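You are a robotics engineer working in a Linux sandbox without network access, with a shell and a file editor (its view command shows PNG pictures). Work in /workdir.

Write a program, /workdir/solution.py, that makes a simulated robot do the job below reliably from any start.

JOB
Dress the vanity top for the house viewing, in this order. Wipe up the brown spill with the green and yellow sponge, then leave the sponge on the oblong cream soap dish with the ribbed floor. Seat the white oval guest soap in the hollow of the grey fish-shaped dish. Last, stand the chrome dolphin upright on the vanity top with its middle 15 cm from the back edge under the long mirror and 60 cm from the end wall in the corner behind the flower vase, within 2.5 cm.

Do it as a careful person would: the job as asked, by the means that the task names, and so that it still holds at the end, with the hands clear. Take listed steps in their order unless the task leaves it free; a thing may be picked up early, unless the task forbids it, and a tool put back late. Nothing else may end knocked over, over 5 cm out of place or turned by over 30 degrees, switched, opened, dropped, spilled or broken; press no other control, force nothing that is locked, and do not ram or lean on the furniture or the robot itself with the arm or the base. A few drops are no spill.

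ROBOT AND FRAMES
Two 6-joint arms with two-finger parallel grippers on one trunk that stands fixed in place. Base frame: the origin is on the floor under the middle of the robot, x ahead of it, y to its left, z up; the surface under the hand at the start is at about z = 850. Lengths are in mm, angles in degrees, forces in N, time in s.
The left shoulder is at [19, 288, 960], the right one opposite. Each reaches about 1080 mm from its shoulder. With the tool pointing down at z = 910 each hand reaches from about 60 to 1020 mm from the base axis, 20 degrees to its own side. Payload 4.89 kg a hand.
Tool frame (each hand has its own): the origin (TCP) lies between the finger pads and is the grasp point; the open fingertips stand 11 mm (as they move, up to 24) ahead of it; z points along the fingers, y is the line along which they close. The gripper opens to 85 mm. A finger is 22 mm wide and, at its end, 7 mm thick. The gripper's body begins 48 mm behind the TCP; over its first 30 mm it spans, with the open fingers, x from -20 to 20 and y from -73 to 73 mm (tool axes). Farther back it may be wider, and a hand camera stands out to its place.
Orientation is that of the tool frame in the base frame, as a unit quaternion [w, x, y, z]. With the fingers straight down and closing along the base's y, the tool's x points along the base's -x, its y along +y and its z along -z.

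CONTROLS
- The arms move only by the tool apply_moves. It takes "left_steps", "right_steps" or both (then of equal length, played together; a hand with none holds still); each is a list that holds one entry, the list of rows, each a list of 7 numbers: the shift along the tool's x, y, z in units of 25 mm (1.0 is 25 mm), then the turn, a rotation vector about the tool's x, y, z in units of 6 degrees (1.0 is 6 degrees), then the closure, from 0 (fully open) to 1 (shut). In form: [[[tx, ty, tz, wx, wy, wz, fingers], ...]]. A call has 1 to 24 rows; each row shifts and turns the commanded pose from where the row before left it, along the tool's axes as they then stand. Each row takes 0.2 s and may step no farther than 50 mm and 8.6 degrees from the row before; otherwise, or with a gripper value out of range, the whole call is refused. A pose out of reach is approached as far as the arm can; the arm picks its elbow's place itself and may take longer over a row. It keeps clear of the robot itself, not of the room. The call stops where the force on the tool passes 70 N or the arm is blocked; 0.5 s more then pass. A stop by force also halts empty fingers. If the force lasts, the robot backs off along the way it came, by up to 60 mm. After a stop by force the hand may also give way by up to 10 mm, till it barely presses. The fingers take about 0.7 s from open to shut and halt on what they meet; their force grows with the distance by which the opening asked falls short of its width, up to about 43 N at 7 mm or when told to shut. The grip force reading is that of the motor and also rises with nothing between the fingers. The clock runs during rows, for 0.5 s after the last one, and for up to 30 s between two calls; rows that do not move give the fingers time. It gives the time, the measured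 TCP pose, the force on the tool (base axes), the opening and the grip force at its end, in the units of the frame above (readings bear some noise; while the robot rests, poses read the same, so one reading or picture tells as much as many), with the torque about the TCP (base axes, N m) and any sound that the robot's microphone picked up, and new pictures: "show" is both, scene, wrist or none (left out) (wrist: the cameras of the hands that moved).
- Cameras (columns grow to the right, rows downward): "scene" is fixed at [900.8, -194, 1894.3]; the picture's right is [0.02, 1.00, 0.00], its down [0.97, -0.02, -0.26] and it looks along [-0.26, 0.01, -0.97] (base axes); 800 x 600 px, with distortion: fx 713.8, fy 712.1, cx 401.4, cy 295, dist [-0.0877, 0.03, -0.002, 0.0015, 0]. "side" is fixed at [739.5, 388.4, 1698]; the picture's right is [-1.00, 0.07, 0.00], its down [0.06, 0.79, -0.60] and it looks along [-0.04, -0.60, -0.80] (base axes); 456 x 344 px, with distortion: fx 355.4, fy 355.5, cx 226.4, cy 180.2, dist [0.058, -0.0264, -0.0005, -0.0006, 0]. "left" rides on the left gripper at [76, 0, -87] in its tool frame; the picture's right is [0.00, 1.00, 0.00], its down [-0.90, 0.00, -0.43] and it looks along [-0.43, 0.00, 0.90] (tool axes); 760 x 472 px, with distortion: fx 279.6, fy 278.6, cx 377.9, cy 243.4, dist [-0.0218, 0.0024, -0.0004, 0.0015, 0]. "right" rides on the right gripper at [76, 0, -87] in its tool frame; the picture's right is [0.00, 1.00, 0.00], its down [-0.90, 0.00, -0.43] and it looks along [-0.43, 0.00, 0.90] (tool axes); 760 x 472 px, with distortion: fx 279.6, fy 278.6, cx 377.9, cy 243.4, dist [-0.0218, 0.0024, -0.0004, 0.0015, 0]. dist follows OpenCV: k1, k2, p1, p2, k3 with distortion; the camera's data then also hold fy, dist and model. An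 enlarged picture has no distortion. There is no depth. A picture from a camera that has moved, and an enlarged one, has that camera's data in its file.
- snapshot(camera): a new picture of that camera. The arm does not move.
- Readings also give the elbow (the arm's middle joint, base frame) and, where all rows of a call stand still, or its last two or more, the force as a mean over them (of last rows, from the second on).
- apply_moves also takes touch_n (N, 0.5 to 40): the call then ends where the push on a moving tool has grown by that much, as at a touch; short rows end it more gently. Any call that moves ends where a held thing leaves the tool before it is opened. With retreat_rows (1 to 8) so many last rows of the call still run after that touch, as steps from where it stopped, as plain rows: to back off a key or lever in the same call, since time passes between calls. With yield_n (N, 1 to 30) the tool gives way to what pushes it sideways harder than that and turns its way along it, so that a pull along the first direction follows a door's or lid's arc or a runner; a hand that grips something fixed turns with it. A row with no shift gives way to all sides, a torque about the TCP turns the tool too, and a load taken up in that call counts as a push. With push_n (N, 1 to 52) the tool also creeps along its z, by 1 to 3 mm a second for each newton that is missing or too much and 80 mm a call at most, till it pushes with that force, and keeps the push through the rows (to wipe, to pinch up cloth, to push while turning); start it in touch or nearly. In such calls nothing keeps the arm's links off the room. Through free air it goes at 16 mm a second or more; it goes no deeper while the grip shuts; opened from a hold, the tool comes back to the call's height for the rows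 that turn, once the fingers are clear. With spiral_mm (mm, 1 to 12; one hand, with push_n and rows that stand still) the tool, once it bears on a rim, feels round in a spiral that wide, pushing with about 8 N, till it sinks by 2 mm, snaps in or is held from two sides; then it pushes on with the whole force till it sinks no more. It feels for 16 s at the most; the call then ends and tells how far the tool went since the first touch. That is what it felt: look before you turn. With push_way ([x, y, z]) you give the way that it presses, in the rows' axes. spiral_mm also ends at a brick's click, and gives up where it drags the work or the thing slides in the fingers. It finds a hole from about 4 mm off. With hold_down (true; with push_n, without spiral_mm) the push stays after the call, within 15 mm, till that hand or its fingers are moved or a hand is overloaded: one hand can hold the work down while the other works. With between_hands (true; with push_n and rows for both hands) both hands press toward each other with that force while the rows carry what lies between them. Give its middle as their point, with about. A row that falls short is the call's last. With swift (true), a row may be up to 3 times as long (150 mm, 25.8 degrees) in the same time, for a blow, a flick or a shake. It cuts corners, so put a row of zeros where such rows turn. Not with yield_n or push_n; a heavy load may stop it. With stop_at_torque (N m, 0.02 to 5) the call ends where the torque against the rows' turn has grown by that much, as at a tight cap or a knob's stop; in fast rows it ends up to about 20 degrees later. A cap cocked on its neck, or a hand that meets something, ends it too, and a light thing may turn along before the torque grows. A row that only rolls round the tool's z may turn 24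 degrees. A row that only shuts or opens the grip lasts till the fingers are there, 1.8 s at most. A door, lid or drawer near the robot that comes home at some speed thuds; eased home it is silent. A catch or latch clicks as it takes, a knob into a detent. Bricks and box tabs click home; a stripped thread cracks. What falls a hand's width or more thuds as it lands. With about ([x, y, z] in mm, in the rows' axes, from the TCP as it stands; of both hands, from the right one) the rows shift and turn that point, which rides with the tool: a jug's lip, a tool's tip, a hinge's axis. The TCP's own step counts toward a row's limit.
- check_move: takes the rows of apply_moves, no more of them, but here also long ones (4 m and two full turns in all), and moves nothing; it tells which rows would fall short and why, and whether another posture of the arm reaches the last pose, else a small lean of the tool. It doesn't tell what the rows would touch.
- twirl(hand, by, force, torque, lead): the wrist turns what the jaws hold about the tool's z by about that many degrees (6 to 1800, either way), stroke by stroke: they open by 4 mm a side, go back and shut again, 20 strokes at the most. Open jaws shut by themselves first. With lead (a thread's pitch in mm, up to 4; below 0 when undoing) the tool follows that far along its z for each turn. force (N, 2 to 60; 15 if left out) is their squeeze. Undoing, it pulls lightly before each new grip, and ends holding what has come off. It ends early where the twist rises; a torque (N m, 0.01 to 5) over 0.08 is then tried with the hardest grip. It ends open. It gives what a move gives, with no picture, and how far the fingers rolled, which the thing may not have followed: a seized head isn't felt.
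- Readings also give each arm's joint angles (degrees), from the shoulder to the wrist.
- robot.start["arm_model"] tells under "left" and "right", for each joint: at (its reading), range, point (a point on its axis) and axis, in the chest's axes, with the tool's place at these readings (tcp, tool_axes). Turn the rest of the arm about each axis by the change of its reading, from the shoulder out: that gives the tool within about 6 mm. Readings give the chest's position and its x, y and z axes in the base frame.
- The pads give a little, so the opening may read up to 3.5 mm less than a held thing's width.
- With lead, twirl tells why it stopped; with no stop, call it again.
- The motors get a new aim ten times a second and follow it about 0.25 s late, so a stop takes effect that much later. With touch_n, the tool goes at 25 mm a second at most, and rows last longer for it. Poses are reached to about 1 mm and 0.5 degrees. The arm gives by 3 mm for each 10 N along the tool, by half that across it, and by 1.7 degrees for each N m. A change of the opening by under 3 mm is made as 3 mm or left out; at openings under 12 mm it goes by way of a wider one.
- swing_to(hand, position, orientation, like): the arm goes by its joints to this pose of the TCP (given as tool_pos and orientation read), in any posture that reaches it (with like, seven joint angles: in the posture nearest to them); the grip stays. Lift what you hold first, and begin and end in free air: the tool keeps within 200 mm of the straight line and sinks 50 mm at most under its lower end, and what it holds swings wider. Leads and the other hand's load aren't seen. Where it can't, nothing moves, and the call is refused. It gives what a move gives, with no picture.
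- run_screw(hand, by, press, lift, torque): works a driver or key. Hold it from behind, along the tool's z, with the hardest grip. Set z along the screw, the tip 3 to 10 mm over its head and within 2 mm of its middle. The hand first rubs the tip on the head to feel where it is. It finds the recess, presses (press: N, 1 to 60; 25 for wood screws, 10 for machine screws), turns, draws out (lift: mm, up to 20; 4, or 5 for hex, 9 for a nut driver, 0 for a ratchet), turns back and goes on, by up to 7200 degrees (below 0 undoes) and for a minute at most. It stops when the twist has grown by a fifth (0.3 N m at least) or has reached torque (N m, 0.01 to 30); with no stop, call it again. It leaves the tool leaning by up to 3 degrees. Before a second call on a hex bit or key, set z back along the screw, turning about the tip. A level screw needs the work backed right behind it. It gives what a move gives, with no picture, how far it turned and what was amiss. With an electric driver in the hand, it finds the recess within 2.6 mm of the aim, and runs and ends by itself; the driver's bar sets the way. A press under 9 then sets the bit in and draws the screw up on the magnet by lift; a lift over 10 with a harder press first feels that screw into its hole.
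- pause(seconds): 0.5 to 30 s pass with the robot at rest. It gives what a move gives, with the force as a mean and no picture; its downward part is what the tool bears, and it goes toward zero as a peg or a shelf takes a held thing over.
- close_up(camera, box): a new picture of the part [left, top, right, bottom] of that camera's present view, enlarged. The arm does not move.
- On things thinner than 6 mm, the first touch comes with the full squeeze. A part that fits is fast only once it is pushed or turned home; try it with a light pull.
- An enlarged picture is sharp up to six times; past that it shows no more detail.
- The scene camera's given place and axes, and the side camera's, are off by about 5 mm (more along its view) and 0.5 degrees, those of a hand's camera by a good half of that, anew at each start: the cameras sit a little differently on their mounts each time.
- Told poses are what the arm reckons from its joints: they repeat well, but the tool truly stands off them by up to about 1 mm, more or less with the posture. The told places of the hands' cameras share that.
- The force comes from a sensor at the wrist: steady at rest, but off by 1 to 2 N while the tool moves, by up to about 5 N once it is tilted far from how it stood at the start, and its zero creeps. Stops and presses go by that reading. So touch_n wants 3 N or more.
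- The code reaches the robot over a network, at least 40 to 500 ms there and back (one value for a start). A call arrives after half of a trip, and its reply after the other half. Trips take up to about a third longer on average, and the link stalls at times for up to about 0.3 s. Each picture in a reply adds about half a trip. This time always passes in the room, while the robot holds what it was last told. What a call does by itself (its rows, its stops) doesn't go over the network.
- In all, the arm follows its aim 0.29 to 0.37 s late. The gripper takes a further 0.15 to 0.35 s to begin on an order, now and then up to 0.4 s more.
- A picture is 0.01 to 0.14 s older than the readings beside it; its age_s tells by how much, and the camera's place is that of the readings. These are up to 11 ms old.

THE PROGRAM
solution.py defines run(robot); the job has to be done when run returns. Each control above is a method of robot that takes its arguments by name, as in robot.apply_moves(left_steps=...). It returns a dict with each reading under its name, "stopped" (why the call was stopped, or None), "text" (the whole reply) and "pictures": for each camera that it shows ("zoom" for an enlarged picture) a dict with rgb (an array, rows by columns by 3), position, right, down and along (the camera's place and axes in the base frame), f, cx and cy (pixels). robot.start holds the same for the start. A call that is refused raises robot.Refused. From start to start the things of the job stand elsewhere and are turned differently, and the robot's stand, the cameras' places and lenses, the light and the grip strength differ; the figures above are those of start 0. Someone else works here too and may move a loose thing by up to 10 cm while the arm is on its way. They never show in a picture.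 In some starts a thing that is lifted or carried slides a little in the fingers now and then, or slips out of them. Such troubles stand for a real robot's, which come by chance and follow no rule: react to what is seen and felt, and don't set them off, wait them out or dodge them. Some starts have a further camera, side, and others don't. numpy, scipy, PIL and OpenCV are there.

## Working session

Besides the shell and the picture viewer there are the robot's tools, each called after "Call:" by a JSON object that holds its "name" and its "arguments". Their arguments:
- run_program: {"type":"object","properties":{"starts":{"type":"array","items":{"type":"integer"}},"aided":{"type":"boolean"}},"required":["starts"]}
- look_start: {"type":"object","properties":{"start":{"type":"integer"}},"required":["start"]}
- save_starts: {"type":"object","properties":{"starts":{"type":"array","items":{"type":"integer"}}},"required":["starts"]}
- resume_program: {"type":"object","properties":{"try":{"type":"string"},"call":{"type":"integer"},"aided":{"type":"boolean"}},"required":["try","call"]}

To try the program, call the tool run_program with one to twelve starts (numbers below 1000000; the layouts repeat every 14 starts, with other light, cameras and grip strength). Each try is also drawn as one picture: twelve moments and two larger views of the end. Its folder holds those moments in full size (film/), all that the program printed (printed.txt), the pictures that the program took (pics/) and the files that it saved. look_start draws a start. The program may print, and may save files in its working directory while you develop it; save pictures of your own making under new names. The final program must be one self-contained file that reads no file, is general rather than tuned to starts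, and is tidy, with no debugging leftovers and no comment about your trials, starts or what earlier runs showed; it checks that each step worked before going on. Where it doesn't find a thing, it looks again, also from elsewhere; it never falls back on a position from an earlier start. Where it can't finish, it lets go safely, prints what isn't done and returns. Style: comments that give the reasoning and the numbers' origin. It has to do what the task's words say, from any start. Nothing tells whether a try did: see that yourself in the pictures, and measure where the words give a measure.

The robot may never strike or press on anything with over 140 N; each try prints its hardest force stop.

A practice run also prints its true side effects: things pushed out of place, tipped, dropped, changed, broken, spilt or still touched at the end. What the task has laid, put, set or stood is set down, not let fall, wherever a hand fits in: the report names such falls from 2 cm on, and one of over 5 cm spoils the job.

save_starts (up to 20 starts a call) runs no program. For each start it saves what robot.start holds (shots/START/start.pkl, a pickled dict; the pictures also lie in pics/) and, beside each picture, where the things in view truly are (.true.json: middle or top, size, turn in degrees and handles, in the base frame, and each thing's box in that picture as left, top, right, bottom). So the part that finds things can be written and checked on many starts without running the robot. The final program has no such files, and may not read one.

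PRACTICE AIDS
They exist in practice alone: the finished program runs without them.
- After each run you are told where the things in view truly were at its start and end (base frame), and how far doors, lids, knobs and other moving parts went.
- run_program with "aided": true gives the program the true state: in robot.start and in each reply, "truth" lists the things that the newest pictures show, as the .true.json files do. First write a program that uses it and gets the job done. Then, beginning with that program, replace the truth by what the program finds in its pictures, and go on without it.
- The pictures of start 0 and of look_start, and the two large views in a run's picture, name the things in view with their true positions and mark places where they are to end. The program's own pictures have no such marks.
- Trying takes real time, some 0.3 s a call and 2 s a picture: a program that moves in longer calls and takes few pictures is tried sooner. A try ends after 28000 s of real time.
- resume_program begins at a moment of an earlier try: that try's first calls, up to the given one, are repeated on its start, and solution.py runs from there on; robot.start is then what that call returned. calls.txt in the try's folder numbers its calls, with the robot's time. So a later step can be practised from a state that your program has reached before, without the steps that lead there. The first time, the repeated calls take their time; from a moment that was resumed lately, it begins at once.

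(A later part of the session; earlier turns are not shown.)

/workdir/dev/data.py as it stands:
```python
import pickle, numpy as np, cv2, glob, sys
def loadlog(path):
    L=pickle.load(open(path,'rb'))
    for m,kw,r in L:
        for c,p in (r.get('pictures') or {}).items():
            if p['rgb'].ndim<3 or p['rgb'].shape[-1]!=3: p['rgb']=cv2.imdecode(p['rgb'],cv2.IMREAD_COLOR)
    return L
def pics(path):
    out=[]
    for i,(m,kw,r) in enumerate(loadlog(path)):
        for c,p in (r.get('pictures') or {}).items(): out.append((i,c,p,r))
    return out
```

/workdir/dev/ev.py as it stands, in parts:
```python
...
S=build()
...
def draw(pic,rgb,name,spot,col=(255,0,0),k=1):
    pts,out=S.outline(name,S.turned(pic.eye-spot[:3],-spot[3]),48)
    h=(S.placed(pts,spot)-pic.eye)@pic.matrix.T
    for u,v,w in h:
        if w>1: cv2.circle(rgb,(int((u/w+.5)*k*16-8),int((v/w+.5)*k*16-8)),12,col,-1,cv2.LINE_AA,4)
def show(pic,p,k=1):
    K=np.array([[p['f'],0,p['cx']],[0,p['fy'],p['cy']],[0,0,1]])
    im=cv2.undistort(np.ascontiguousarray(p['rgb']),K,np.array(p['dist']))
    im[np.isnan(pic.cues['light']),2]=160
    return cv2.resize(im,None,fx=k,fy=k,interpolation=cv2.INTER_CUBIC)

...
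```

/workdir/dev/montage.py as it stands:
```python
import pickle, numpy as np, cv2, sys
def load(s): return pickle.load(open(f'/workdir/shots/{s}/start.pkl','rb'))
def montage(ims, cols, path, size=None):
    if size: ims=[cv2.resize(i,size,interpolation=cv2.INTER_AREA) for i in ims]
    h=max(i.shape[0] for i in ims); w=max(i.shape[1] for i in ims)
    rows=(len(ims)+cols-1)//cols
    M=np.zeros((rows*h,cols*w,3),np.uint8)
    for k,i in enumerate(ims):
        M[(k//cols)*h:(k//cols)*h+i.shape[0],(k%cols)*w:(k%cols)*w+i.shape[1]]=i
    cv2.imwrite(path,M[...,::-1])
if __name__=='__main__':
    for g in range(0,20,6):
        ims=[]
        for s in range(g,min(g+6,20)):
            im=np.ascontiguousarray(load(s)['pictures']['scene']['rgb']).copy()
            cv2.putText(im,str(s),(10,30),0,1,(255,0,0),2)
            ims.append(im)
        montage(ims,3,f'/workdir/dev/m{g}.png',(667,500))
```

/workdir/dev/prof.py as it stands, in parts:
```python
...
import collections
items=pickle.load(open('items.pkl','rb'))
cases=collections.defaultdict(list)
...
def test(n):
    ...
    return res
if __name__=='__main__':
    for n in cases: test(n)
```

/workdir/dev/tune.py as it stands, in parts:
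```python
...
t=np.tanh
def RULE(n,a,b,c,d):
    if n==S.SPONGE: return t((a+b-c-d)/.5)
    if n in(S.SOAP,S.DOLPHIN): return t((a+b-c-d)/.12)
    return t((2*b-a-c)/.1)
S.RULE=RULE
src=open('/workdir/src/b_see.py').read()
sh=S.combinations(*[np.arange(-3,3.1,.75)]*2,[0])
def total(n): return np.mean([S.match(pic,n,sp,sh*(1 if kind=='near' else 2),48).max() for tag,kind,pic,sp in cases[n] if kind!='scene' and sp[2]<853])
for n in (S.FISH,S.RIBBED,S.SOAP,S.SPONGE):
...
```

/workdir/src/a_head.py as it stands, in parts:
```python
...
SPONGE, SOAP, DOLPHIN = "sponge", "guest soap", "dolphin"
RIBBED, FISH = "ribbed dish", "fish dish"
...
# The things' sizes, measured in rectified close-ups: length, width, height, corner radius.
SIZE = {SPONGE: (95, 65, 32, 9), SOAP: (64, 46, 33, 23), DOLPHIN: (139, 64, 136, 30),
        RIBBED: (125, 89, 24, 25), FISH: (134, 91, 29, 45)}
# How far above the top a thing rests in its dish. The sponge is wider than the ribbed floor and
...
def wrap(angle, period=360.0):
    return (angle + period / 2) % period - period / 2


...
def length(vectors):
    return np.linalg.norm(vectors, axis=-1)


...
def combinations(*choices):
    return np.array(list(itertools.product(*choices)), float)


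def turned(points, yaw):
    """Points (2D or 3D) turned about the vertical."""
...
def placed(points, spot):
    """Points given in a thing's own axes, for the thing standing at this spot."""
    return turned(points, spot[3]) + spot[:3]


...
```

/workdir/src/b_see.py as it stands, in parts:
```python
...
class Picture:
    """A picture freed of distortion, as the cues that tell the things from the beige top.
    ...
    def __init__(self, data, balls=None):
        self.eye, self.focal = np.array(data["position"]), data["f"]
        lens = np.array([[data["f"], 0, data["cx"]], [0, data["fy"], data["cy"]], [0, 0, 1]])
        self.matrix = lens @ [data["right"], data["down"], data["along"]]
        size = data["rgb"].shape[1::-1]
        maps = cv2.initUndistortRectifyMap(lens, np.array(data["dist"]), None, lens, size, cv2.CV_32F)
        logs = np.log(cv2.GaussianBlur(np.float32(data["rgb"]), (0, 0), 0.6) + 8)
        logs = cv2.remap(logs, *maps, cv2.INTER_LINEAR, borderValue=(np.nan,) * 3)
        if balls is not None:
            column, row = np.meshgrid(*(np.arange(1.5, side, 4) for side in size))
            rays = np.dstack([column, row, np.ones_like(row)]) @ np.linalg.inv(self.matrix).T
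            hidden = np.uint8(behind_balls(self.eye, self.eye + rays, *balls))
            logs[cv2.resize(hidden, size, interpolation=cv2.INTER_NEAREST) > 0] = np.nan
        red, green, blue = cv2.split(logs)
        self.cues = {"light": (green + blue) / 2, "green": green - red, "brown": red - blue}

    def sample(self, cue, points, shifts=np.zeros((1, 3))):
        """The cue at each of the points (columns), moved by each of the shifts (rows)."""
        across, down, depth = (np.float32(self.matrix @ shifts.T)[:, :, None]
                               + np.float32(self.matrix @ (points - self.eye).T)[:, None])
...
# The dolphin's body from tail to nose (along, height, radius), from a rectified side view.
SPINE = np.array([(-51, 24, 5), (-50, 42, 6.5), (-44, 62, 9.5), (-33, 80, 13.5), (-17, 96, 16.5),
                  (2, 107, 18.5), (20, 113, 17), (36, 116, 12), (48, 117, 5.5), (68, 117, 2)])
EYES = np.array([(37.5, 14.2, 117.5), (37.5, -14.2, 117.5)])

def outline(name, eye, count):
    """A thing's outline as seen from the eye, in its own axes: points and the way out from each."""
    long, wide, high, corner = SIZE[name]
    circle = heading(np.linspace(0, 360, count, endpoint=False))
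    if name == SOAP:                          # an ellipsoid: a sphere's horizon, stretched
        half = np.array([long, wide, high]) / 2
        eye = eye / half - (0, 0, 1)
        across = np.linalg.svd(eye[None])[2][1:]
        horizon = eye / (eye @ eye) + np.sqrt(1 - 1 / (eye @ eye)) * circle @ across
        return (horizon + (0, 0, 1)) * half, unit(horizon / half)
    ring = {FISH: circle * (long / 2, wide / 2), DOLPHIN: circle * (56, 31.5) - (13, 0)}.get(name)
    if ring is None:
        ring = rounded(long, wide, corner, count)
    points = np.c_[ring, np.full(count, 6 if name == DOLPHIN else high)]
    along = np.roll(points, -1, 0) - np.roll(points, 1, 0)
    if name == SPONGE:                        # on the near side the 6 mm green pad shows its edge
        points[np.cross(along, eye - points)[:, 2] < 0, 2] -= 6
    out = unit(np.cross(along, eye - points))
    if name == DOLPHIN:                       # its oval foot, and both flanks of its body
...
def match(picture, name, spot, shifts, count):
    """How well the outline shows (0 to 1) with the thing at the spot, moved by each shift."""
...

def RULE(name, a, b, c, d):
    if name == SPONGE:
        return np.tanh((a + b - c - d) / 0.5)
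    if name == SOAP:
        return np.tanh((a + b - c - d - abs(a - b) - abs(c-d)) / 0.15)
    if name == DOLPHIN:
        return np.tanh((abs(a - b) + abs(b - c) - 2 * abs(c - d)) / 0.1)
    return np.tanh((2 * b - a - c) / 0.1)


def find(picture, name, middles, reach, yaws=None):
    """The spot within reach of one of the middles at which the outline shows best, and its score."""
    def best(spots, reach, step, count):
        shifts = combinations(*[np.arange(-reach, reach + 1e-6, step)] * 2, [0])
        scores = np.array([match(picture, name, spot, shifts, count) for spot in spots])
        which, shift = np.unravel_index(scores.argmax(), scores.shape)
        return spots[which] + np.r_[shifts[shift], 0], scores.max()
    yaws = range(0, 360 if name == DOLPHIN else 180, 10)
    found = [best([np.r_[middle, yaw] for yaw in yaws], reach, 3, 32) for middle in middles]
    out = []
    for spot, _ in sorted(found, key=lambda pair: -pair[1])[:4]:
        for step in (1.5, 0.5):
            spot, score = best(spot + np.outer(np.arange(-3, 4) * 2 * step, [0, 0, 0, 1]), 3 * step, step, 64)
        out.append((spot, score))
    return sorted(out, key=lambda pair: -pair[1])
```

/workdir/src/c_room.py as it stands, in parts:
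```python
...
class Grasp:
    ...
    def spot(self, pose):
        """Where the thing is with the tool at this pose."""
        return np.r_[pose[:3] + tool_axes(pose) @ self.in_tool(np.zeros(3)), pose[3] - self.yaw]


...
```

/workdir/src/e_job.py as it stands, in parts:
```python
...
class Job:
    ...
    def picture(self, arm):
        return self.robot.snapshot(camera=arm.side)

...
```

```bash
cd /workdir; python3 - <<'E'
s=open('src/a_head.py').read()
s=s.replace("SPONGE: (95, 65, 32, 9), SOAP: (64, 46, 33, 23)","SPONGE: (92, 62, 32, 8), SOAP: (63, 45, 33, 22)").replace("RIBBED: (125, 89, 24, 25), FISH: (134, 91, 29, 45)","RIBBED: (123.5, 88.5, 23, 25), FISH: (134, 92, 28, 45)")
open('src/a_head.py','w').write(s)
s=open('src/b_see.py').read()
s=s.replace('''[(-51, 24, 5), (-50, 42, 6.5), (-44, 62, 9.5), (-33, 80, 13.5), (-17, 96, 16.5),
                  (2, 107, 18.5), (20, 113, 17), (36, 116, 12), (48, 117, 5.5), (68, 117, 2)]''','''[(-53, 24, 5), (-52, 42, 6.5), (-46, 62, 9.5), (-35, 80, 13.5), (-19, 96, 16.5),
                  (0, 107, 18.5), (18, 113, 17), (35, 116, 12), (47, 117, 5.5), (68, 117, 2)]''').replace("(56, 31.5) - (13, 0)","(56.5, 32) - (12.5, 0)").replace("(37.5, 14.2, 117.5), (37.5, -14.2, 117.5)","(38, 14, 117), (38, -14, 117)")
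a=s.index('def RULE'); b=s.index('def find')
s=s[:a]+'''def RULE(n,a,b,c,d):
    t=np.tanh
    if n==SPONGE: return t((a+b-c-d)/.5)
    if n in(SOAP,DOLPHIN): return t((a+b-c-d)/.12)
    return t((2*b-a-c)/.1)


'''+s[b:]
s=s.replace("[:4]:","[:6]:")
open('src/b_see.py','w').write(s)
E
cd dev; cat > glob_.py <<'E'
from ev import *
import collections
from multiprocessing import Pool
items=[x for x in pickle.load(open('items.pkl','rb')) if (x[1]=='scene' and x[0].split(':')[-1] in ('0',x[0])) or x[0].split(':')[-1] in('3','4')]
def one(i):
    tag,c,p,balls,T,held,v=items[i]; pic=S.Picture(p,balls); out=[]
    mids=[np.r_[v[0]+250-fb,v[1]-850+fe,850] for fb in range(85,420,90) for fe in range(400,1300,90)]
    for n,sp in T.items():
        t=time.process_time(); F=S.find(pic,n,mids,45); t=time.process_time()-t
        good=[(f,s) for f,s in F if np.hypot(*(f-sp)[:2])<25]; bad=[(f,s) for f,s in F if np.hypot(*(f-sp)[:2])>=25]
        what=''
        if bad:
            f=bad[0][0]; k=min(T,key=lambda k:np.hypot(*(T[k]-f)[:2])); what=k if np.hypot(*(T[k]-f)[:2])<60 else str(np.round(f[:2]-v[:2]))
        out.append((n,tag,c,good[0][1] if good else 0,bad[0][1] if bad else 0,what,t))
    return out
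if __name__=='__main__':
    cv2.setNumThreads(1)
    with Pool(2) as P: R=sum(P.map(one,range(0,len(items),int(sys.argv[1]))),[])
    for n in S.SIZE:
        r=[x for x in R if x[0]==n]
        print(n,'time %.1f'%np.mean([x[6] for x in r]))
        print('  low true ',[(x[1],x[2],round(float(x[3]),2)) for x in sorted(r,key=lambda x:x[3])[:7]])
        print('  high false',[(x[1],x[2],round(float(x[4]),2),x[5]) for x in sorted(r,key=lambda x:-x[4])[:7]])
E
export OMP_NUM_THREADS=1 OPENBLAS_NUM_THREADS=1; time python3 glob_.py 1
```

```text
sponge time 2.1
  low true  [('006_start8:4', 'right', 0.75), ('006_start3:4', 'right', 0.76), ('006_start7:4', 'right', 0.76), ('006_start11:3', 'left', 0.78), ('006_start8:3', 'left', 0.78), ('006_start5:4', 'right', 0.78), ('006_start9:4', 'right', 0.79)]
  high false [('006_start7:0', 'scene', 0.46, 'sponge'), ('006_start8:4', 'right', 0.39, 'sponge'), ('shot18', 'scene', 0.39, 'sponge'), ('006_start7:3', 'left', 0.35, 'sponge'), ('006_start11:4', 'right', 0.34, 'sponge'), ('shot15', 'scene', 0.34, 'sponge'), ('006_start12:0', 'scene', 0.33, 'sponge')]
guest soap time 1.8
  low true  [('006_start5:0', 'scene', 0.0), ('006_start5:3', 'left', 0.0), ('006_start5:4', 'right', 0.0), ('006_start6:3', 'left', 0.0), ('006_start6:4', 'right', 0.0), ('006_start7:3', 'left', 0.0), ('006_start7:4', 'right', 0.0)]
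  high false [('006_start5:3', 'left', 0.79, 'dolphin'), ('006_start5:0', 'scene', 0.79, 'dolphin'), ('006_start13:3', 'left', 0.78, 'dolphin'), ('006_start11:3', 'left', 0.78, 'dolphin'), ('006_start8:3', 'left', 0.77, '[   8. -470.]'), ('006_start7:4', 'right', 0.77, 'ribbed dish'), ('006_start12:3', 'left', 0.77, 'dolphin')]
dolphin time 7.9
  low true  [('006_start3:3', 'left', 0.0), ('006_start13:3', 'left', 0.41), ('006_start10:3', 'left', 0.48), ('006_start4:3', 'left', 0.49), ('006_start7:0', 'scene', 0.51), ('006_start10:0', 'scene', 0.52), ('shot14', 'scene', 0.52)]
  high false [('006_start13:0', 'scene', 0.64, 'fish dish'), ('006_start12:0', 'scene', 0.63, 'fish dish'), ('shot17', 'scene', 0.61, 'fish dish'), ('006_start3:0', 'scene', 0.6, 'fish dish'), ('shot19', 'scene', 0.55, 'fish dish'), ('shot1', 'scene', 0.55, 'ribbed dish'), ('006_start5:0', 'scene', 0.54, 'fish dish')]
ribbed dish time 2.0
  low true  [('006_start5:4', 'right', 0.57), ('006_start2:4', 'right', 0.62), ('006_start5:3', 'left', 0.7), ('006_start12:3', 'left', 0.72), ('006_start8:4', 'right', 0.73), ('006_start11:3', 'left', 0.73), ('006_start9:3', 'left', 0.73)]
  high false [('006_start4:4', 'right', 0.74, 'sponge'), ('006_start8:4', 'right', 0.62, 'sponge'), ('006_start11:4', 'right', 0.59, 'sponge'), ('006_start10:4', 'right', 0.57, 'sponge'), ('006_start2:4', 'right', 0.55, 'sponge'), ('006_start7:4', 'right', 0.53, 'sponge'), ('006_start12:4', 'right', 0.52, 'sponge')]
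fish dish time 1.8
  low true  [('006_start9:4', 'right', 0.43), ('006_start7:3', 'left', 0.61), ('006_start13:3', 'left', 0.61), ('006_start5:3', 'left', 0.63), ('006_start10:3', 'left', 0.66), ('006_start12:3', 'left', 0.67), ('006_start5:4', 'right', 0.69)]
  high false [('006_start12:4', 'right', 0.53, 'ribbed dish'), ('006_start3:4', 'right', 0.5, 'ribbed dish'), ('006_start9:4', 'right', 0.49, 'ribbed dish'), ('006_start7:4', 'right', 0.48, 'ribbed dish'), ('006_start5:3', 'left', 0.48, 'dolphin'), ('006_start7:3', 'left', 0.47, 'dolphin'), ('006_start4:4', 'right', 0.47, 'sponge')]
real	7m23.128s
user	11m30.877s
sys	0m1.039s
```

```bash
cd /workdir/dev; export OMP_NUM_THREADS=1 OPENBLAS_NUM_THREADS=1; cat > inner.py <<'E'
from prof import *
for n in cases:
    R=[]
    for tag,kind,pic,sp in cases[n]:
        f,sc=S.find(pic,n,[sp[:3]],15)[0] if kind!='near' else (sp,0)
        pts,out=S.outline(n,S.turned(pic.eye-f[:3],-f[3]),24)
        core=S.placed(pts-9*out,f); ring=S.placed(pts+18*out,f)
        L=pic.sample('light',core)[0]; G=pic.sample('green',core)[0]
        R.append((np.nanmean(abs(np.diff(L))),np.nanmean(abs(np.diff(L,2))),np.nanmedian(L)-np.nanmedian(pic.sample('light',ring)),np.nanmedian(G)-np.nanmedian(pic.cues['green'])))
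    R=np.array(R); print(n,len(R))
    for k,nm in enumerate(('diff','diff2','light','green')): print('   ',nm,np.round(np.percentile(R[:,k],[0,5,50,95,100]),3))
E
time python3 inner.py; sed -n '/^def match/,$p' ../src/b_see.py
```

```text
sponge 108
    diff [0.013 0.015 0.027 0.047 0.054]
    diff2 [0.016 0.022 0.042 0.078 0.1  ]
    light [-0.924 -0.87  -0.757 -0.594 -0.536]
    green [0.291 0.324 0.439 0.48  0.494]
ribbed dish 58
    diff [0.036 0.039 0.053 0.068 0.093]
    diff2 [0.034 0.041 0.061 0.098 0.129]
    light [-0.212 -0.201 -0.113 -0.035  0.06 ]
    green [-0.02  -0.016 -0.004  0.008  0.011]
guest soap 128
    diff [0.008 0.012 0.025 0.039 0.054]
    diff2 [0.006 0.007 0.014 0.023 0.032]
    light [-0.115  0.06   0.161  0.546  0.586]
    green [-0.003  0.005  0.02   0.034  0.038]
fish dish 59
    diff [0.036 0.041 0.059 0.11  0.158]
    diff2 [0.026 0.03  0.052 0.122 0.223]
    light [-0.37  -0.302 -0.177 -0.047  0.039]
    green [-0.018 -0.013 -0.003  0.006  0.014]
dolphin 99
    diff [0.072 0.085 0.139 0.255 0.31 ]
    diff2 [0.115 0.143 0.235 0.422 0.573]
    light [-0.062 -0.033  0.005  0.042  0.098]
    green [-0.008 -0.003  0.007  0.019  0.025]
def match(picture, name, spot, shifts, count):
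    """How well the outline shows (0 to 1) with the thing at the spot, moved by each shift."""
    points, out = outline(name, turned(picture.eye - spot[:3], -spot[3]), count)
    step = max(1.5, 1.2 * length(picture.eye - spot[:3]) / picture.focal)
    inside, edge, outside, beyond = (
        picture.sample("green" if name == SPONGE else "light", placed(points + k * step * out, spot), shifts)
        for k in (-1.5, -0.5, 0.5, 1.5))
    shows = RULE(name, inside, edge, outside, beyond)
    seen = np.isfinite(shows)
    return np.nansum(shows, 1) / np.maximum(seen.sum(1), 0.75 * len(points))


def RULE(n,a,b,c,d):
    t=np.tanh
    if n==SPONGE: return t((a+b-c-d)/.5)
    if n in(SOAP,DOLPHIN): return t((a+b-c-d)/.12)
    return t((2*b-a-c)/.1)


def find(picture, name, middles, reach, yaws=None):
    """The spot within reach of one of the middles at which the outline shows best, and its score."""
    def best(spots, reach, step, count):
        shifts = combinations(*[np.arange(-reach, reach + 1e-6, step)] * 2, [0])
        scores = np.array([match(picture, name, spot, shifts, count) for spot in spots])
        which, shift = np.unravel_index(scores.argmax(), scores.shape)
        return spots[which] + np.r_[shifts[shift], 0], scores.max()
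    yaws = range(0, 360 if name == DOLPHIN else 180, 10)
    found = [best([np.r_[middle, yaw] for yaw in yaws], reach, 3, 32) for middle in middles]
    out = []
    for spot, _ in sorted(found, key=lambda pair: -pair[1])[:6]:
        for step in (1.5, 0.5):
            spot, score = best(spot + np.outer(np.arange(-3, 4) * 2 * step, [0, 0, 0, 1]), 3 * step, step, 64)
        out.append((spot, score))
    return sorted(out, key=lambda pair: -pair[1])
real	0m29.022s
user	0m22.061s
sys	0m1.771s
```

```bash
cd /workdir; python3 - <<'E'
s=open('src/b_see.py').read()
s=s[:s.index('def match')]+'''def match(picture, name, spot, shifts, blur):
    """How well the thing shows (0 to 1) at the spot moved by each shift, give or take `blur`."""
    points, out = outline(name, turned(picture.eye - spot[:3], -spot[3]), 24 if blur > 2 else 48)
    step = max(blur, 1.2 * length(picture.eye - spot[:3]) / picture.focal)
    probes = points + np.multiply.outer([-9, *step * np.arange(-1.5, 2)], out)
    values = picture.sample("green" if name == SPONGE else "light",
                            placed(probes.reshape(-1, 3), spot), shifts)
    core, inner, edge, outer, beyond = np.split(values, 5, axis=1)
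    if name in (RIBBED, FISH):                # a bright rim between shaded walls
        shows = np.tanh((2 * edge - inner - outer) / 0.1)
    else:                                     # greener or brighter than the top around it
        shows = np.tanh((inner + edge - outer - beyond) / (0.5 if name == SPONGE else 0.12))
    score = mean_seen(shows, 0.75)
    if name in (SOAP, DOLPHIN):
        rough = mean_seen(np.minimum(abs(np.diff(core[:, ::1 if blur > 2 else 2], 2)), 0.2), 0.1)
        score *= np.interp(rough, *(((0.05, 0.09), (1, 0)) if name == SOAP else ((0.05, 0.09), (0, 1))))
    return score


def mean_seen(values, share):
    """The mean of each row's known values; rows with less than this share known count for less."""
    seen = np.isfinite(values)
    return np.where(seen, values, 0).sum(1) / np.maximum(seen.sum(1), share * values.shape[1])


def find(picture, name, middles, reach):
    """The spot within reach of one of the middles at which the thing shows best, and its score."""
    def best(spot, turns, reach, step, blur):
        shifts = combinations(*[np.arange(-reach, reach + 0.1, step)] * 2, [0])
        scores = np.array([match(picture, name, spot + [0, 0, 0, turn], shifts, blur) for turn in turns])
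        turn, shift = np.unravel_index(scores.argmax(), scores.shape)
        return scores.max(), spot + np.r_[shifts[shift], turns[turn]]

    found = [best(np.r_[middle, 0], range(0, 360 if name == DOLPHIN else 180, 15), reach, GRID, BLUR) for middle in middles]
    found = [best(spot, range(-16, 17, 4), 9, 1.5, 1.5) for _, spot in sorted(found, key=lambda pair: -pair[0])[:6]]
    return sorted([best(spot, range(-4, 5), 2, 0.5, 1.5)[::-1] for _, spot in found], key=lambda pair: -pair[1])
GRID, BLUR = 6, 3
'''
s=s.replace('''        self.cues = {"light": (green + blue) / 2, "green": green - red, "brown": red - blue}
''','''        self.cues = {"light": (green + blue) / 2, "green": green - red, "brown": red - blue}
        # The sponge's pad is 0.3 to 0.5 greener than all else; its edges would pass for rims.
        pad = np.uint8(self.cues["green"] > np.nanmedian(self.cues["green"]) + 0.2)
        self.cues["light"][cv2.dilate(pad, np.ones((5, 5))) > 0] = np.nan
''')
open('src/b_see.py','w').write(s)
E
cd dev; sed -i 's/for fb in range(85,420,90) for fe in range(400,1300,90)/for fb in range(90,420,108) for fe in range(400,1300,108)/; s/mids,45)/mids,54)/' glob_.py
export OMP_NUM_THREADS=1 OPENBLAS_NUM_THREADS=1; time python3 glob_.py 1; time python3 prof.py
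```

```text
sponge time 0.6
  low true  [('006_start8:4', 'right', 0.75), ('006_start3:4', 'right', 0.76), ('006_start7:4', 'right', 0.76), ('006_start11:3', 'left', 0.78), ('006_start8:3', 'left', 0.78), ('006_start5:4', 'right', 0.78), ('006_start9:4', 'right', 0.79)]
  high false [('shot16', 'scene', 0.41, 'sponge'), ('006_start13:0', 'scene', 0.37, 'sponge'), ('006_start2:4', 'right', 0.36, 'sponge'), ('006_start4:3', 'left', 0.36, 'sponge'), ('006_start13:4', 'right', 0.35, 'sponge'), ('shot17', 'scene', 0.34, 'sponge'), ('006_start9:0', 'scene', 0.34, 'sponge')]
guest soap time 0.5
  low true  [('006_start6:3', 'left', 0.0), ('006_start6:0', 'scene', 0.94), ('006_start7:3', 'left', 0.95), ('006_start10:3', 'left', 0.95), ('006_start13:3', 'left', 0.95), ('006_start7:0', 'scene', 0.95), ('006_start12:3', 'left', 0.97)]
  high false [('006_start9:0', 'scene', 0.85, '[-208. -502.]'), ('006_start8:3', 'left', 0.78, '[   8. -470.]'), ('006_start7:4', 'right', 0.78, 'ribbed dish'), ('006_start13:3', 'left', 0.77, 'dolphin'), ('shot1', 'scene', 0.77, '[-118. -510.]'), ('006_start11:4', 'right', 0.76, 'fish dish'), ('006_start7:3', 'left', 0.76, '[  74. -408.]')]
dolphin time 2.4
  low true  [('006_start3:3', 'left', 0.0), ('006_start6:0', 'scene', 0.0), ('006_start10:0', 'scene', 0.0), ('006_start13:3', 'left', 0.0), ('006_start10:3', 'left', 0.44), ('006_start4:3', 'left', 0.5), ('shot18', 'scene', 0.51)]
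  high false [('shot17', 'scene', 0.59, 'fish dish'), ('006_start3:0', 'scene', 0.58, 'fish dish'), ('006_start11:0', 'scene', 0.56, '[-212.  355.]'), ('006_start13:0', 'scene', 0.56, 'fish dish'), ('006_start9:0', 'scene', 0.53, 'ribbed dish'), ('shot19', 'scene', 0.53, 'fish dish'), ('006_start6:0', 'scene', 0.52, 'dolphin')]
ribbed dish time 0.6
  low true  [('006_start3:3', 'left', 0.0), ('006_start11:0', 'scene', 0.0), ('006_start12:3', 'left', 0.0), ('shot17', 'scene', 0.0), ('shot18', 'scene', 0.0), ('shot19', 'scene', 0.31), ('006_start6:0', 'scene', 0.35)]
  high false [('006_start3:3', 'left', 0.49, 'fish dish'), ('006_start2:3', 'left', 0.47, 'dolphin'), ('shot18', 'scene', 0.47, 'ribbed dish'), ('006_start5:4', 'right', 0.46, 'fish dish'), ('shot19', 'scene', 0.45, 'ribbed dish'), ('006_start5:3', 'left', 0.44, 'fish dish'), ('006_start9:0', 'scene', 0.44, '[-199. -474.]')]
fish dish time 0.5
  low true  [('006_start9:0', 'scene', 0.0), ('006_start2:0', 'scene', 0.23), ('006_start9:4', 'right', 0.47), ('006_start13:3', 'left', 0.61), ('006_start7:3', 'left', 0.61), ('006_start5:3', 'left', 0.64), ('006_start10:3', 'left', 0.66)]
  high false [('006_start12:4', 'right', 0.54, 'ribbed dish'), ('006_start3:4', 'right', 0.51, 'ribbed dish'), ('shot1', 'scene', 0.5, '[-166.  404.]'), ('006_start7:3', 'left', 0.49, 'dolphin'), ('006_start9:4', 'right', 0.49, 'ribbed dish'), ('006_start7:4', 'right', 0.48, 'ribbed dish'), ('006_start5:3', 'left', 0.48, 'dolphin')]
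   ribbed dish far 27 dist med 4.1 p90 13.0 max 23.1 yaw p90 5.6 max 88.0 score min 0.27 p10 0.39 med 0.74 006_start2:4 006_start8:0
   ribbed dish near 11 dist med 19.4 p90 25.3 max 33.2 yaw p90 90.0 max 90.0 score min 0.21 p10 0.36 med 0.52 006_start12:23 006_start10:20
   ribbed dish scene 20 dist med 9.5 p90 20.4 max 21.9 yaw p90 9.6 max 88.0 score min 0.11 p10 0.36 med 0.89 006_start3:0 006_start11:0
   guest soap far 68 dist med 4.3 p90 6.7 max 9.3 yaw p90 16.9 max 33.0 score min 0.90 p10 0.95 med 0.98 006_start13:0 006_start7:6
   guest soap near 40 dist med 2.0 p90 3.9 max 35.3 yaw p90 11.2 max 37.0 score min 0.62 p10 0.85 med 0.99 006_start11:34 006_start11:34
   guest soap scene 20 dist med 7.6 p90 12.6 max 15.7 yaw p90 8.0 max 12.0 score min 0.94 p10 0.97 med 0.98 006_start7:0 006_start6:0
   fish dish far 20 dist med 4.8 p90 6.9 max 7.4 yaw p90 5.0 max 6.0 score min 0.61 p10 0.65 med 0.73 006_start7:4 006_start13:3
   fish dish near 17 dist med 2.2 p90 10.4 max 16.0 yaw p90 18.8 max 30.0 score min 0.31 p10 0.31 med 0.75 006_start13:32 006_start13:32
   fish dish scene 22 dist med 8.5 p90 15.3 max 21.9 yaw p90 11.1 max 56.0 score min 0.22 p10 0.31 med 0.84 shot19 shot19
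   dolphin far 39 dist med 3.0 p90 7.1 max 33.8 yaw p90 4.2 max 131.0 score min 0.26 p10 0.49 med 0.62 006_start13:3 006_start13:3
   dolphin near 38 dist med 2.8 p90 15.5 max 26.1 yaw p90 4.6 max 178.0 score min 0.39 p10 0.49 med 0.69 006_start3:50 006_start8:49
   dolphin scene 22 dist med 6.7 p90 14.0 max 25.6 yaw p90 3.0 max 180.0 score min 0.33 p10 0.51 med 0.58 006_start10:40 006_start10:40
real	1m55.701s
user	3m22.674s
sys	0m0.884s

real	0m20.654s
user	0m19.443s
sys	0m1.663s
```

```bash
cd /workdir; sed -i 's/^GRID, BLUR = 6, 3/GRID, BLUR = 3.6, 2.01/; s/else 180, 15), reach/else 180, 10), reach/' src/b_see.py; cd dev; cat > cand.py <<'E'
from glob_ import *
def one(i):
    tag,c,p,balls,T,held,v=items[i]; pic=S.Picture(p,balls); out=[]
    mids=[np.r_[v[0]+250-fb,v[1]-850+fe,850] for fb in range(90,420,108) for fe in range(400,1300,108)]
    for n in (S.SOAP,S.DOLPHIN):
        for f,s in S.find(pic,n,mids,54): out.append((i,n,f,s,np.hypot(*(f-T[n])[:2])<25 and (n==S.SOAP or abs(S.wrap(f[3]-T[n][3]))<20)))
    return out
if __name__=='__main__':
    cv2.setNumThreads(1)
    with Pool(2) as P: R=sum(P.map(one,range(len(items))),[])
    pickle.dump(R,open('cand.pkl','wb'))
E
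export OMP_NUM_THREADS=1 OPENBLAS_NUM_THREADS=1; time python3 cand.py
cat > feat.py <<'E'
from glob_ import *
from montage import montage
R=pickle.load(open('cand.pkl','rb')); pics={}
def pic(i):
    if i not in pics: pics[i]=S.Picture(items[i][2],items[i][3])
    return pics[i]
def crop(i,n,f,text):
    P=pic(i); pts,out=S.outline(n,S.turned(P.eye-f[:3],-f[3]),48)
    h=(S.placed(pts,f)-P.eye)@P.matrix.T; uv=h[:,:2]/h[:,2:]; m=(uv.min(0)+uv.max(0))/2; r=np.ptp(uv,axis=0).max()/2*(2.2 if n==S.SOAP else 1.4)
    k=min(6,int(np.ceil(120/r))); im=show(P,items[i][2],k); draw(P,im,n,f,k=k)
    im=cv2.resize(cv2.getRectSubPix(im,(int(2*r*k),)*2,tuple(map(float,m*k))),(240,240),interpolation=cv2.INTER_AREA)
    cv2.putText(im,text,(5,15),0,.5,(255,0,0),1); return im
if __name__=='__main__':
    ims=[]
    for n in (S.SOAP,S.DOLPHIN):
        for i,_,f,s,ok in sorted([r for r in R if r[1]==n and not r[4]],key=lambda r:-r[3])[:8]: ims.append(crop(i,n,f,f'F {items[i][0]} {s:.2f}'))
        best={}
        for r in R:
            if r[1]==n and r[4] and r[3]>best.get(r[0],(0,0,0,0))[3]: best[r[0]]=r
        print(n,'missing',[items[i][:2] for i in range(len(items)) if i not in best])
        for i,_,f,s,ok in sorted(best.values(),key=lambda r:r[3])[:8]: ims.append(crop(i,n,f,f'T {items[i][0]} {s:.2f}'))
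    montage(ims,8,'a.png')
E
python3 feat.py
```

```text
guest soap missing [('006_start6:3', 'left')]
dolphin missing [('006_start3:3', 'left')]
real	3m59.413s
user	7m7.711s
sys	0m0.789s
```

View /workdir/dev/a.png

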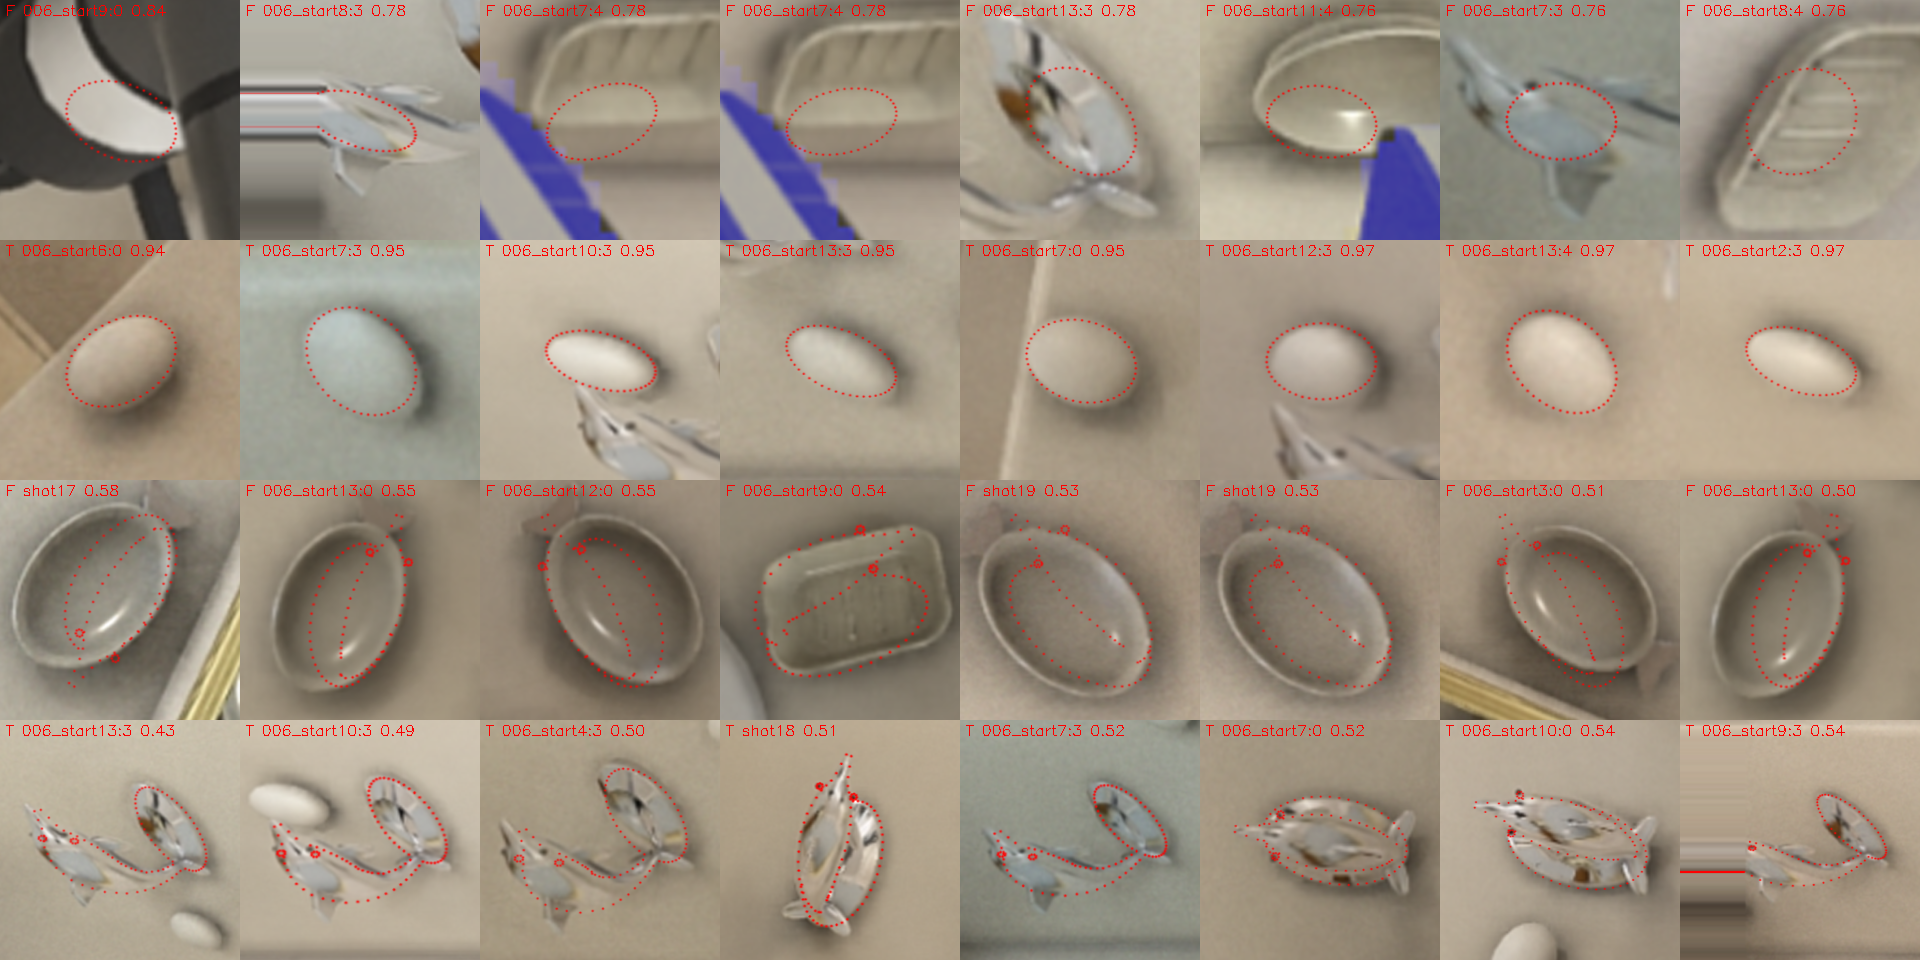

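```bash
cd /workdir/dev; export OMP_NUM_THREADS=1 OPENBLAS_NUM_THREADS=1; cat > feat2.py <<'E'
from feat import *
F={}
for i,n,f,s,ok in R:
    if s<(.6 if n==S.SOAP else .35): continue
    if not ok and n==S.DOLPHIN and np.hypot(*(f-items[i][4][n])[:2])<70: continue
    P=pic(i); pts,out=S.outline(n,S.turned(P.eye-f[:3],-f[3]),24)
    core=S.placed(pts-9*out,f); L=P.sample('light',core); B=P.sample('brown',core)
    core2=S.placed(pts-14*out,f); B2=P.sample('brown',core2); L2=P.sample('light',core2)
    ring=S.placed(pts+10*out,f); LR=P.sample('light',ring); BR=P.sample('brown',ring)
    F.setdefault((n,bool(ok)),[]).append((s,S.mean_seen(np.minimum(abs(np.diff(L,2)),.2),.1)[0],S.mean_seen(np.minimum(abs(np.diff(B)),.15),.1)[0],S.mean_seen(np.minimum(abs(np.diff(B2)),.15),.1)[0],np.nanmean(np.minimum(abs(B2-np.nanmedian(B2)),.2)),np.nanmean(L2)-np.nanmean(LR),np.nanmedian(L2)-np.nanmedian(LR),np.nanmean(B2)-np.nanmean(BR),np.nanmean(np.minimum(abs(B2-BR),.2))))
for k in sorted(F):
    A=np.array(F[k]); print(k,len(A))
    for j,nm in enumerate('score rough dB9 dB14 madB dLmean dLmed dBmean absdB'.split()): print('   %7s'%nm,np.round(np.nanpercentile(A[:,j],[0,5,25,50,75,95,100]),3))
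E
python3 feat2.py
```

```text
('dolphin', False) 94
     score [0.352 0.354 0.374 0.404 0.468 0.528 0.582]
     rough [0.075 0.081 0.089 0.096 0.106 0.123 0.153]
       dB9 [0.01  0.012 0.015 0.02  0.025 0.043 0.057]
      dB14 [0.01  0.012 0.015 0.02  0.027 0.04  0.057]
      madB [0.013 0.016 0.021 0.024 0.035 0.055 0.106]
    dLmean [-0.007  0.017  0.051  0.073  0.108  0.175  0.204]
     dLmed [-0.041 -0.005  0.031  0.07   0.115  0.184  0.394]
    dBmean [-0.068 -0.039 -0.024 -0.013 -0.005  0.008  0.017]
     absdB [0.014 0.022 0.03  0.038 0.046 0.071 0.1  ]
('dolphin', True) 57
     score [0.393 0.486 0.552 0.597 0.646 0.735 0.752]
     rough [0.096 0.101 0.11  0.12  0.125 0.142 0.156]
       dB9 [0.034 0.036 0.04  0.046 0.05  0.055 0.061]
      dB14 [0.028 0.032 0.039 0.044 0.051 0.055 0.062]
      madB [0.031 0.037 0.044 0.047 0.051 0.059 0.064]
    dLmean [-0.057 -0.018  0.004  0.038  0.063  0.103  0.144]
     dLmed [-0.022 -0.009  0.011  0.032  0.048  0.092  0.105]
    dBmean [-0.07  -0.056 -0.041 -0.034 -0.026 -0.013  0.002]
     absdB [0.052 0.055 0.059 0.066 0.072 0.085 0.096]
('guest soap', False) 109
     score [0.6   0.603 0.627 0.651 0.701 0.762 0.845]
     rough [0.005 0.012 0.02  0.03  0.04  0.05  0.05 ]
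       dB9 [0.003 0.003 0.005 0.007 0.013 0.021 0.026]
      dB14 [0.002 0.002 0.004 0.005 0.01  0.019 0.025]
      madB [0.003 0.004 0.007 0.013 0.022 0.055 0.085]
    dLmean [-0.045  0.077  0.107  0.13   0.174  0.28   0.877]
     dLmed [0.028 0.048 0.091 0.126 0.169 0.263 0.943]
    dBmean [-0.103 -0.09  -0.054 -0.023 -0.007  0.015  0.042]
     absdB [0.008 0.014 0.024 0.038 0.065 0.093 0.104]
('guest soap', True) 59
     score [0.686 0.946 0.971 0.981 0.989 0.994 0.995]
     rough [0.005 0.007 0.009 0.01  0.013 0.018 0.027]
       dB9 [0.004 0.004 0.005 0.006 0.008 0.01  0.01 ]
      dB14 [0.003 0.003 0.003 0.004 0.005 0.007 0.008]
      madB [0.008 0.009 0.012 0.013 0.019 0.024 0.026]
    dLmean [0.216 0.239 0.27  0.286 0.305 0.314 0.354]
     dLmed [0.137 0.15  0.211 0.252 0.276 0.294 0.298]
    dBmean [-0.096 -0.082 -0.07  -0.06  -0.052 -0.044 -0.031]
     absdB [0.031 0.044 0.052 0.06  0.07  0.082 0.096]
```

```bash
cd /workdir/dev; export OMP_NUM_THREADS=1 OPENBLAS_NUM_THREADS=1; cat > soap.py <<'E'
from prof import *
import feat
src=open('/workdir/src/b_see.py').read(); m=src[src.index('def match'):src.index('def mean_seen')]
for n in cases: test(n)
for rule in ['np.tanh((inner+edge-outer-beyond)/.25)','np.tanh((edge-outer)/.06)','np.tanh((edge-outer)/.12)','np.tanh((2*edge-3*outer+beyond)/.2)','np.tanh((edge-outer-.5*np.maximum(inner-edge,0)-.5*np.maximum(outer-beyond,0))/.06)']:
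    exec(m.replace('np.tanh((inner + edge - outer - beyond) / (0.5 if name == SPONGE else 0.12))',rule),S.__dict__); print(rule); res=test(S.SOAP)
    fs=[S.find(feat.pic(i),n,[f[:3]],3.6)[0][1] for i,n,f,s,ok in sorted([r for r in feat.R if r[1]==S.SOAP and not r[4]],key=lambda r:-r[3])[:50]]
    print('    false',np.round(sorted(fs)[-5:],2),'near low',[(round(float(r[4]),2),r[5]) for r in sorted(res['near'],key=lambda r:r[4])[:5]])
E
time python3 soap.py
```

```text
   ribbed dish far 27 dist med 3.8 p90 6.9 max 10.4 yaw p90 1.0 max 2.0 score min 0.63 p10 0.70 med 0.75 006_start8:4 006_start2:4
   ribbed dish near 11 dist med 2.3 p90 25.5 max 26.4 yaw p90 89.0 max 90.0 score min 0.32 p10 0.51 med 0.82 006_start10:22 006_start7:9
   ribbed dish scene 20 dist med 7.8 p90 14.7 max 20.1 yaw p90 1.0 max 1.0 score min 0.82 p10 0.84 med 0.89 shot1 shot15
   guest soap far 68 dist med 4.2 p90 6.6 max 9.3 yaw p90 17.3 max 33.0 score min 0.90 p10 0.95 med 0.98 006_start13:0 006_start7:6
   guest soap near 40 dist med 1.9 p90 3.5 max 35.3 yaw p90 9.0 max 37.0 score min 0.62 p10 0.85 med 0.99 006_start11:34 006_start11:34
   guest soap scene 20 dist med 7.6 p90 12.8 max 15.3 yaw p90 7.0 max 12.0 score min 0.94 p10 0.97 med 0.98 006_start7:0 006_start6:0
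   fish dish far 20 dist med 4.6 p90 6.9 max 7.9 yaw p90 5.0 max 6.0 score min 0.61 p10 0.64 med 0.73 006_start7:4 006_start13:3
   fish dish near 17 dist med 2.3 p90 3.4 max 9.1 yaw p90 7.0 max 61.0 score min 0.18 p10 0.51 med 0.80 006_start5:41 006_start2:39
   fish dish scene 22 dist med 8.2 p90 12.9 max 17.6 yaw p90 1.0 max 3.0 score min 0.78 p10 0.81 med 0.84 shot1 shot16
   dolphin far 39 dist med 2.9 p90 6.0 max 28.8 yaw p90 3.0 max 61.0 score min 0.43 p10 0.50 med 0.62 006_start2:6 006_start13:3
   dolphin near 38 dist med 2.6 p90 3.9 max 21.6 yaw p90 2.0 max 5.0 score min 0.44 p10 0.56 med 0.71 006_start6:50 006_start3:50
   dolphin scene 22 dist med 6.7 p90 14.4 max 16.0 yaw p90 3.0 max 149.0 score min 0.32 p10 0.51 med 0.58 006_start7:0 006_start10:0
np.tanh((inner+edge-outer-beyond)/.25)
   guest soap far 68 dist med 3.7 p90 5.6 max 7.9 yaw p90 13.3 max 29.0 score min 0.74 p10 0.81 med 0.88 006_start13:0 006_start7:6
   guest soap near 40 dist med 1.8 p90 3.2 max 35.0 yaw p90 11.0 max 36.0 score min 0.40 p10 0.73 med 0.88 006_start11:34 006_start11:34
   guest soap scene 20 dist med 7.8 p90 12.2 max 15.8 yaw p90 6.0 max 6.0 score min 0.76 p10 0.83 med 0.87 006_start7:0 006_start6:0
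    false [0.61 0.62 0.62 0.64 0.78] near low [(0.4, '006_start11:34'), (0.6, '006_start9:35'), (0.68, '006_start2:34'), (0.73, '006_start4:34'), (0.73, '006_start6:34')]
np.tanh((edge-outer)/.06)
   guest soap far 68 dist med 3.4 p90 5.9 max 8.4 yaw p90 14.3 max 24.0 score min 0.82 p10 0.87 med 0.92 006_start13:0 006_start7:6
   guest soap near 40 dist med 2.4 p90 3.5 max 35.7 yaw p90 11.0 max 37.0 score min 0.42 p10 0.72 med 0.87 006_start11:34 006_start11:34
   guest soap scene 20 dist med 7.7 p90 12.2 max 16.2 yaw p90 9.1 max 13.0 score min 0.84 p10 0.87 med 0.91 006_start7:0 006_start7:0
    false [0.67 0.67 0.68 0.71 0.74] near low [(0.42, '006_start11:34'), (0.55, '006_start9:35'), (0.65, '006_start2:34'), (0.71, '006_start11:32'), (0.72, '006_start10:34')]
np.tanh((edge-outer)/.12)
   guest soap far 68 dist med 3.1 p90 5.1 max 8.1 yaw p90 14.0 max 21.0 score min 0.60 p10 0.68 med 0.76 006_start2:48 006_start3:0
   guest soap near 40 dist med 2.4 p90 3.9 max 35.0 yaw p90 10.1 max 39.0 score min 0.25 p10 0.61 med 0.71 006_start11:34 006_start11:34
   guest soap scene 20 dist med 7.5 p90 12.2 max 16.1 yaw p90 9.0 max 11.0 score min 0.59 p10 0.64 med 0.70 006_start7:0 006_start7:0
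    false [0.53 0.53 0.55 0.57 0.59] near low [(0.25, '006_start11:34'), (0.56, '006_start9:35'), (0.57, '006_start2:34'), (0.6, '006_start4:34'), (0.61, '006_start10:34')]
np.tanh((2*edge-3*outer+beyond)/.2)
   guest soap far 68 dist med 3.4 p90 4.9 max 8.7 yaw p90 15.3 max 29.0 score min 0.59 p10 0.64 med 0.72 006_start2:48 006_start3:0
   guest soap near 40 dist med 2.7 p90 4.2 max 5.4 yaw p90 14.0 max 17.0 score min 0.39 p10 0.52 med 0.60 006_start5:48 006_start10:34
   guest soap scene 20 dist med 8.0 p90 11.5 max 17.4 yaw p90 14.0 max 15.0 score min 0.45 p10 0.52 med 0.58 006_start7:0 006_start7:0
    false [0.49 0.49 0.5  0.53 0.56] near low [(0.39, '006_start10:34'), (0.39, '006_start11:34'), (0.46, '006_start9:35'), (0.5, '006_start11:32'), (0.52, '006_start7:32')]
np.tanh((edge-outer-.5*np.maximum(inner-edge,0)-.5*np.maximum(outer-beyond,0))/.06)
   guest soap far 68 dist med 3.2 p90 4.8 max 9.6 yaw p90 13.0 max 19.0 score min 0.45 p10 0.54 med 0.63 006_start2:48 006_start3:0
   guest soap near 40 dist med 2.8 p90 5.6 max 14.1 yaw p90 13.0 max 56.0 score min 0.13 p10 0.36 med 0.51 006_start7:32 006_start10:34
   guest soap scene 20 dist med 7.6 p90 12.2 max 17.1 yaw p90 12.1 max 13.0 score min 0.40 p10 0.45 med 0.54 006_start7:0 shot19
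    false [0.39 0.4  0.4  0.42 0.44] near low [(0.13, '006_start10:34'), (0.17, '006_start11:34'), (0.17, '006_start13:56'), (0.2, '006_start7:32'), (0.38, '006_start9:35')]
real	1m11.989s
user	0m58.805s
sys	0m2.682s
```

```bash
cd /workdir/dev; export OMP_NUM_THREADS=1 OPENBLAS_NUM_THREADS=1; cat > look.py <<'E'
from ev import *
from montage import montage
items=pickle.load(open('items.pkl','rb'))
def crop(P,p,n,fs,text,size=320):
    f=fs[0]; pts,out=S.outline(n,S.turned(P.eye-f[:3],-f[3]),48)
    h=(S.placed(pts,f)-P.eye)@P.matrix.T; uv=h[:,:2]/h[:,2:]; m=(uv.min(0)+uv.max(0))/2; r=np.ptp(uv,axis=0).max()/2*(2 if n==S.SOAP else 1.4)
    k=min(6,int(np.ceil(size/2/r))); im=show(P,p,k)
    for f,col in zip(fs,((0,200,0),(255,0,0))): draw(P,im,n,f,col,k=k)
    im=cv2.resize(cv2.getRectSubPix(im,(int(2*r*k),)*2,tuple(map(float,m*k))),(size,size),interpolation=cv2.INTER_AREA)
    cv2.putText(im,text,(5,15),0,.5,(255,0,0),1); return im
if __name__=='__main__':
    ims=[]
    for n,tags in ((S.SOAP,'11:34 9:35 2:34 4:34 10:34 11:32'),(S.RIBBED,'10:22 7:9 12:23'),(S.FISH,'2:39 5:41 13:32'),(S.DOLPHIN,'6:50 3:50 3:48 10:0 2:6 12:61')):
        for t in tags.split():
            tag,c,p,balls,T,held,v=[x for x in items if x[0]=='006_start'+t][0]; P=S.Picture(p,balls)
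            f,s=S.find(P,n,[T[n][:3]],24)[0]; s0=S.match(P,n,T[n],S.combinations(*[np.arange(-4,4.1,.5)]*2,[0]),1.5).max()
            ims.append(crop(P,p,n,[T[n],f],f'{t} found {s:.2f} true {s0:.2f}'))
    montage(ims,6,'a.png')
E
python3 look.py
```

```text
(no output)
```

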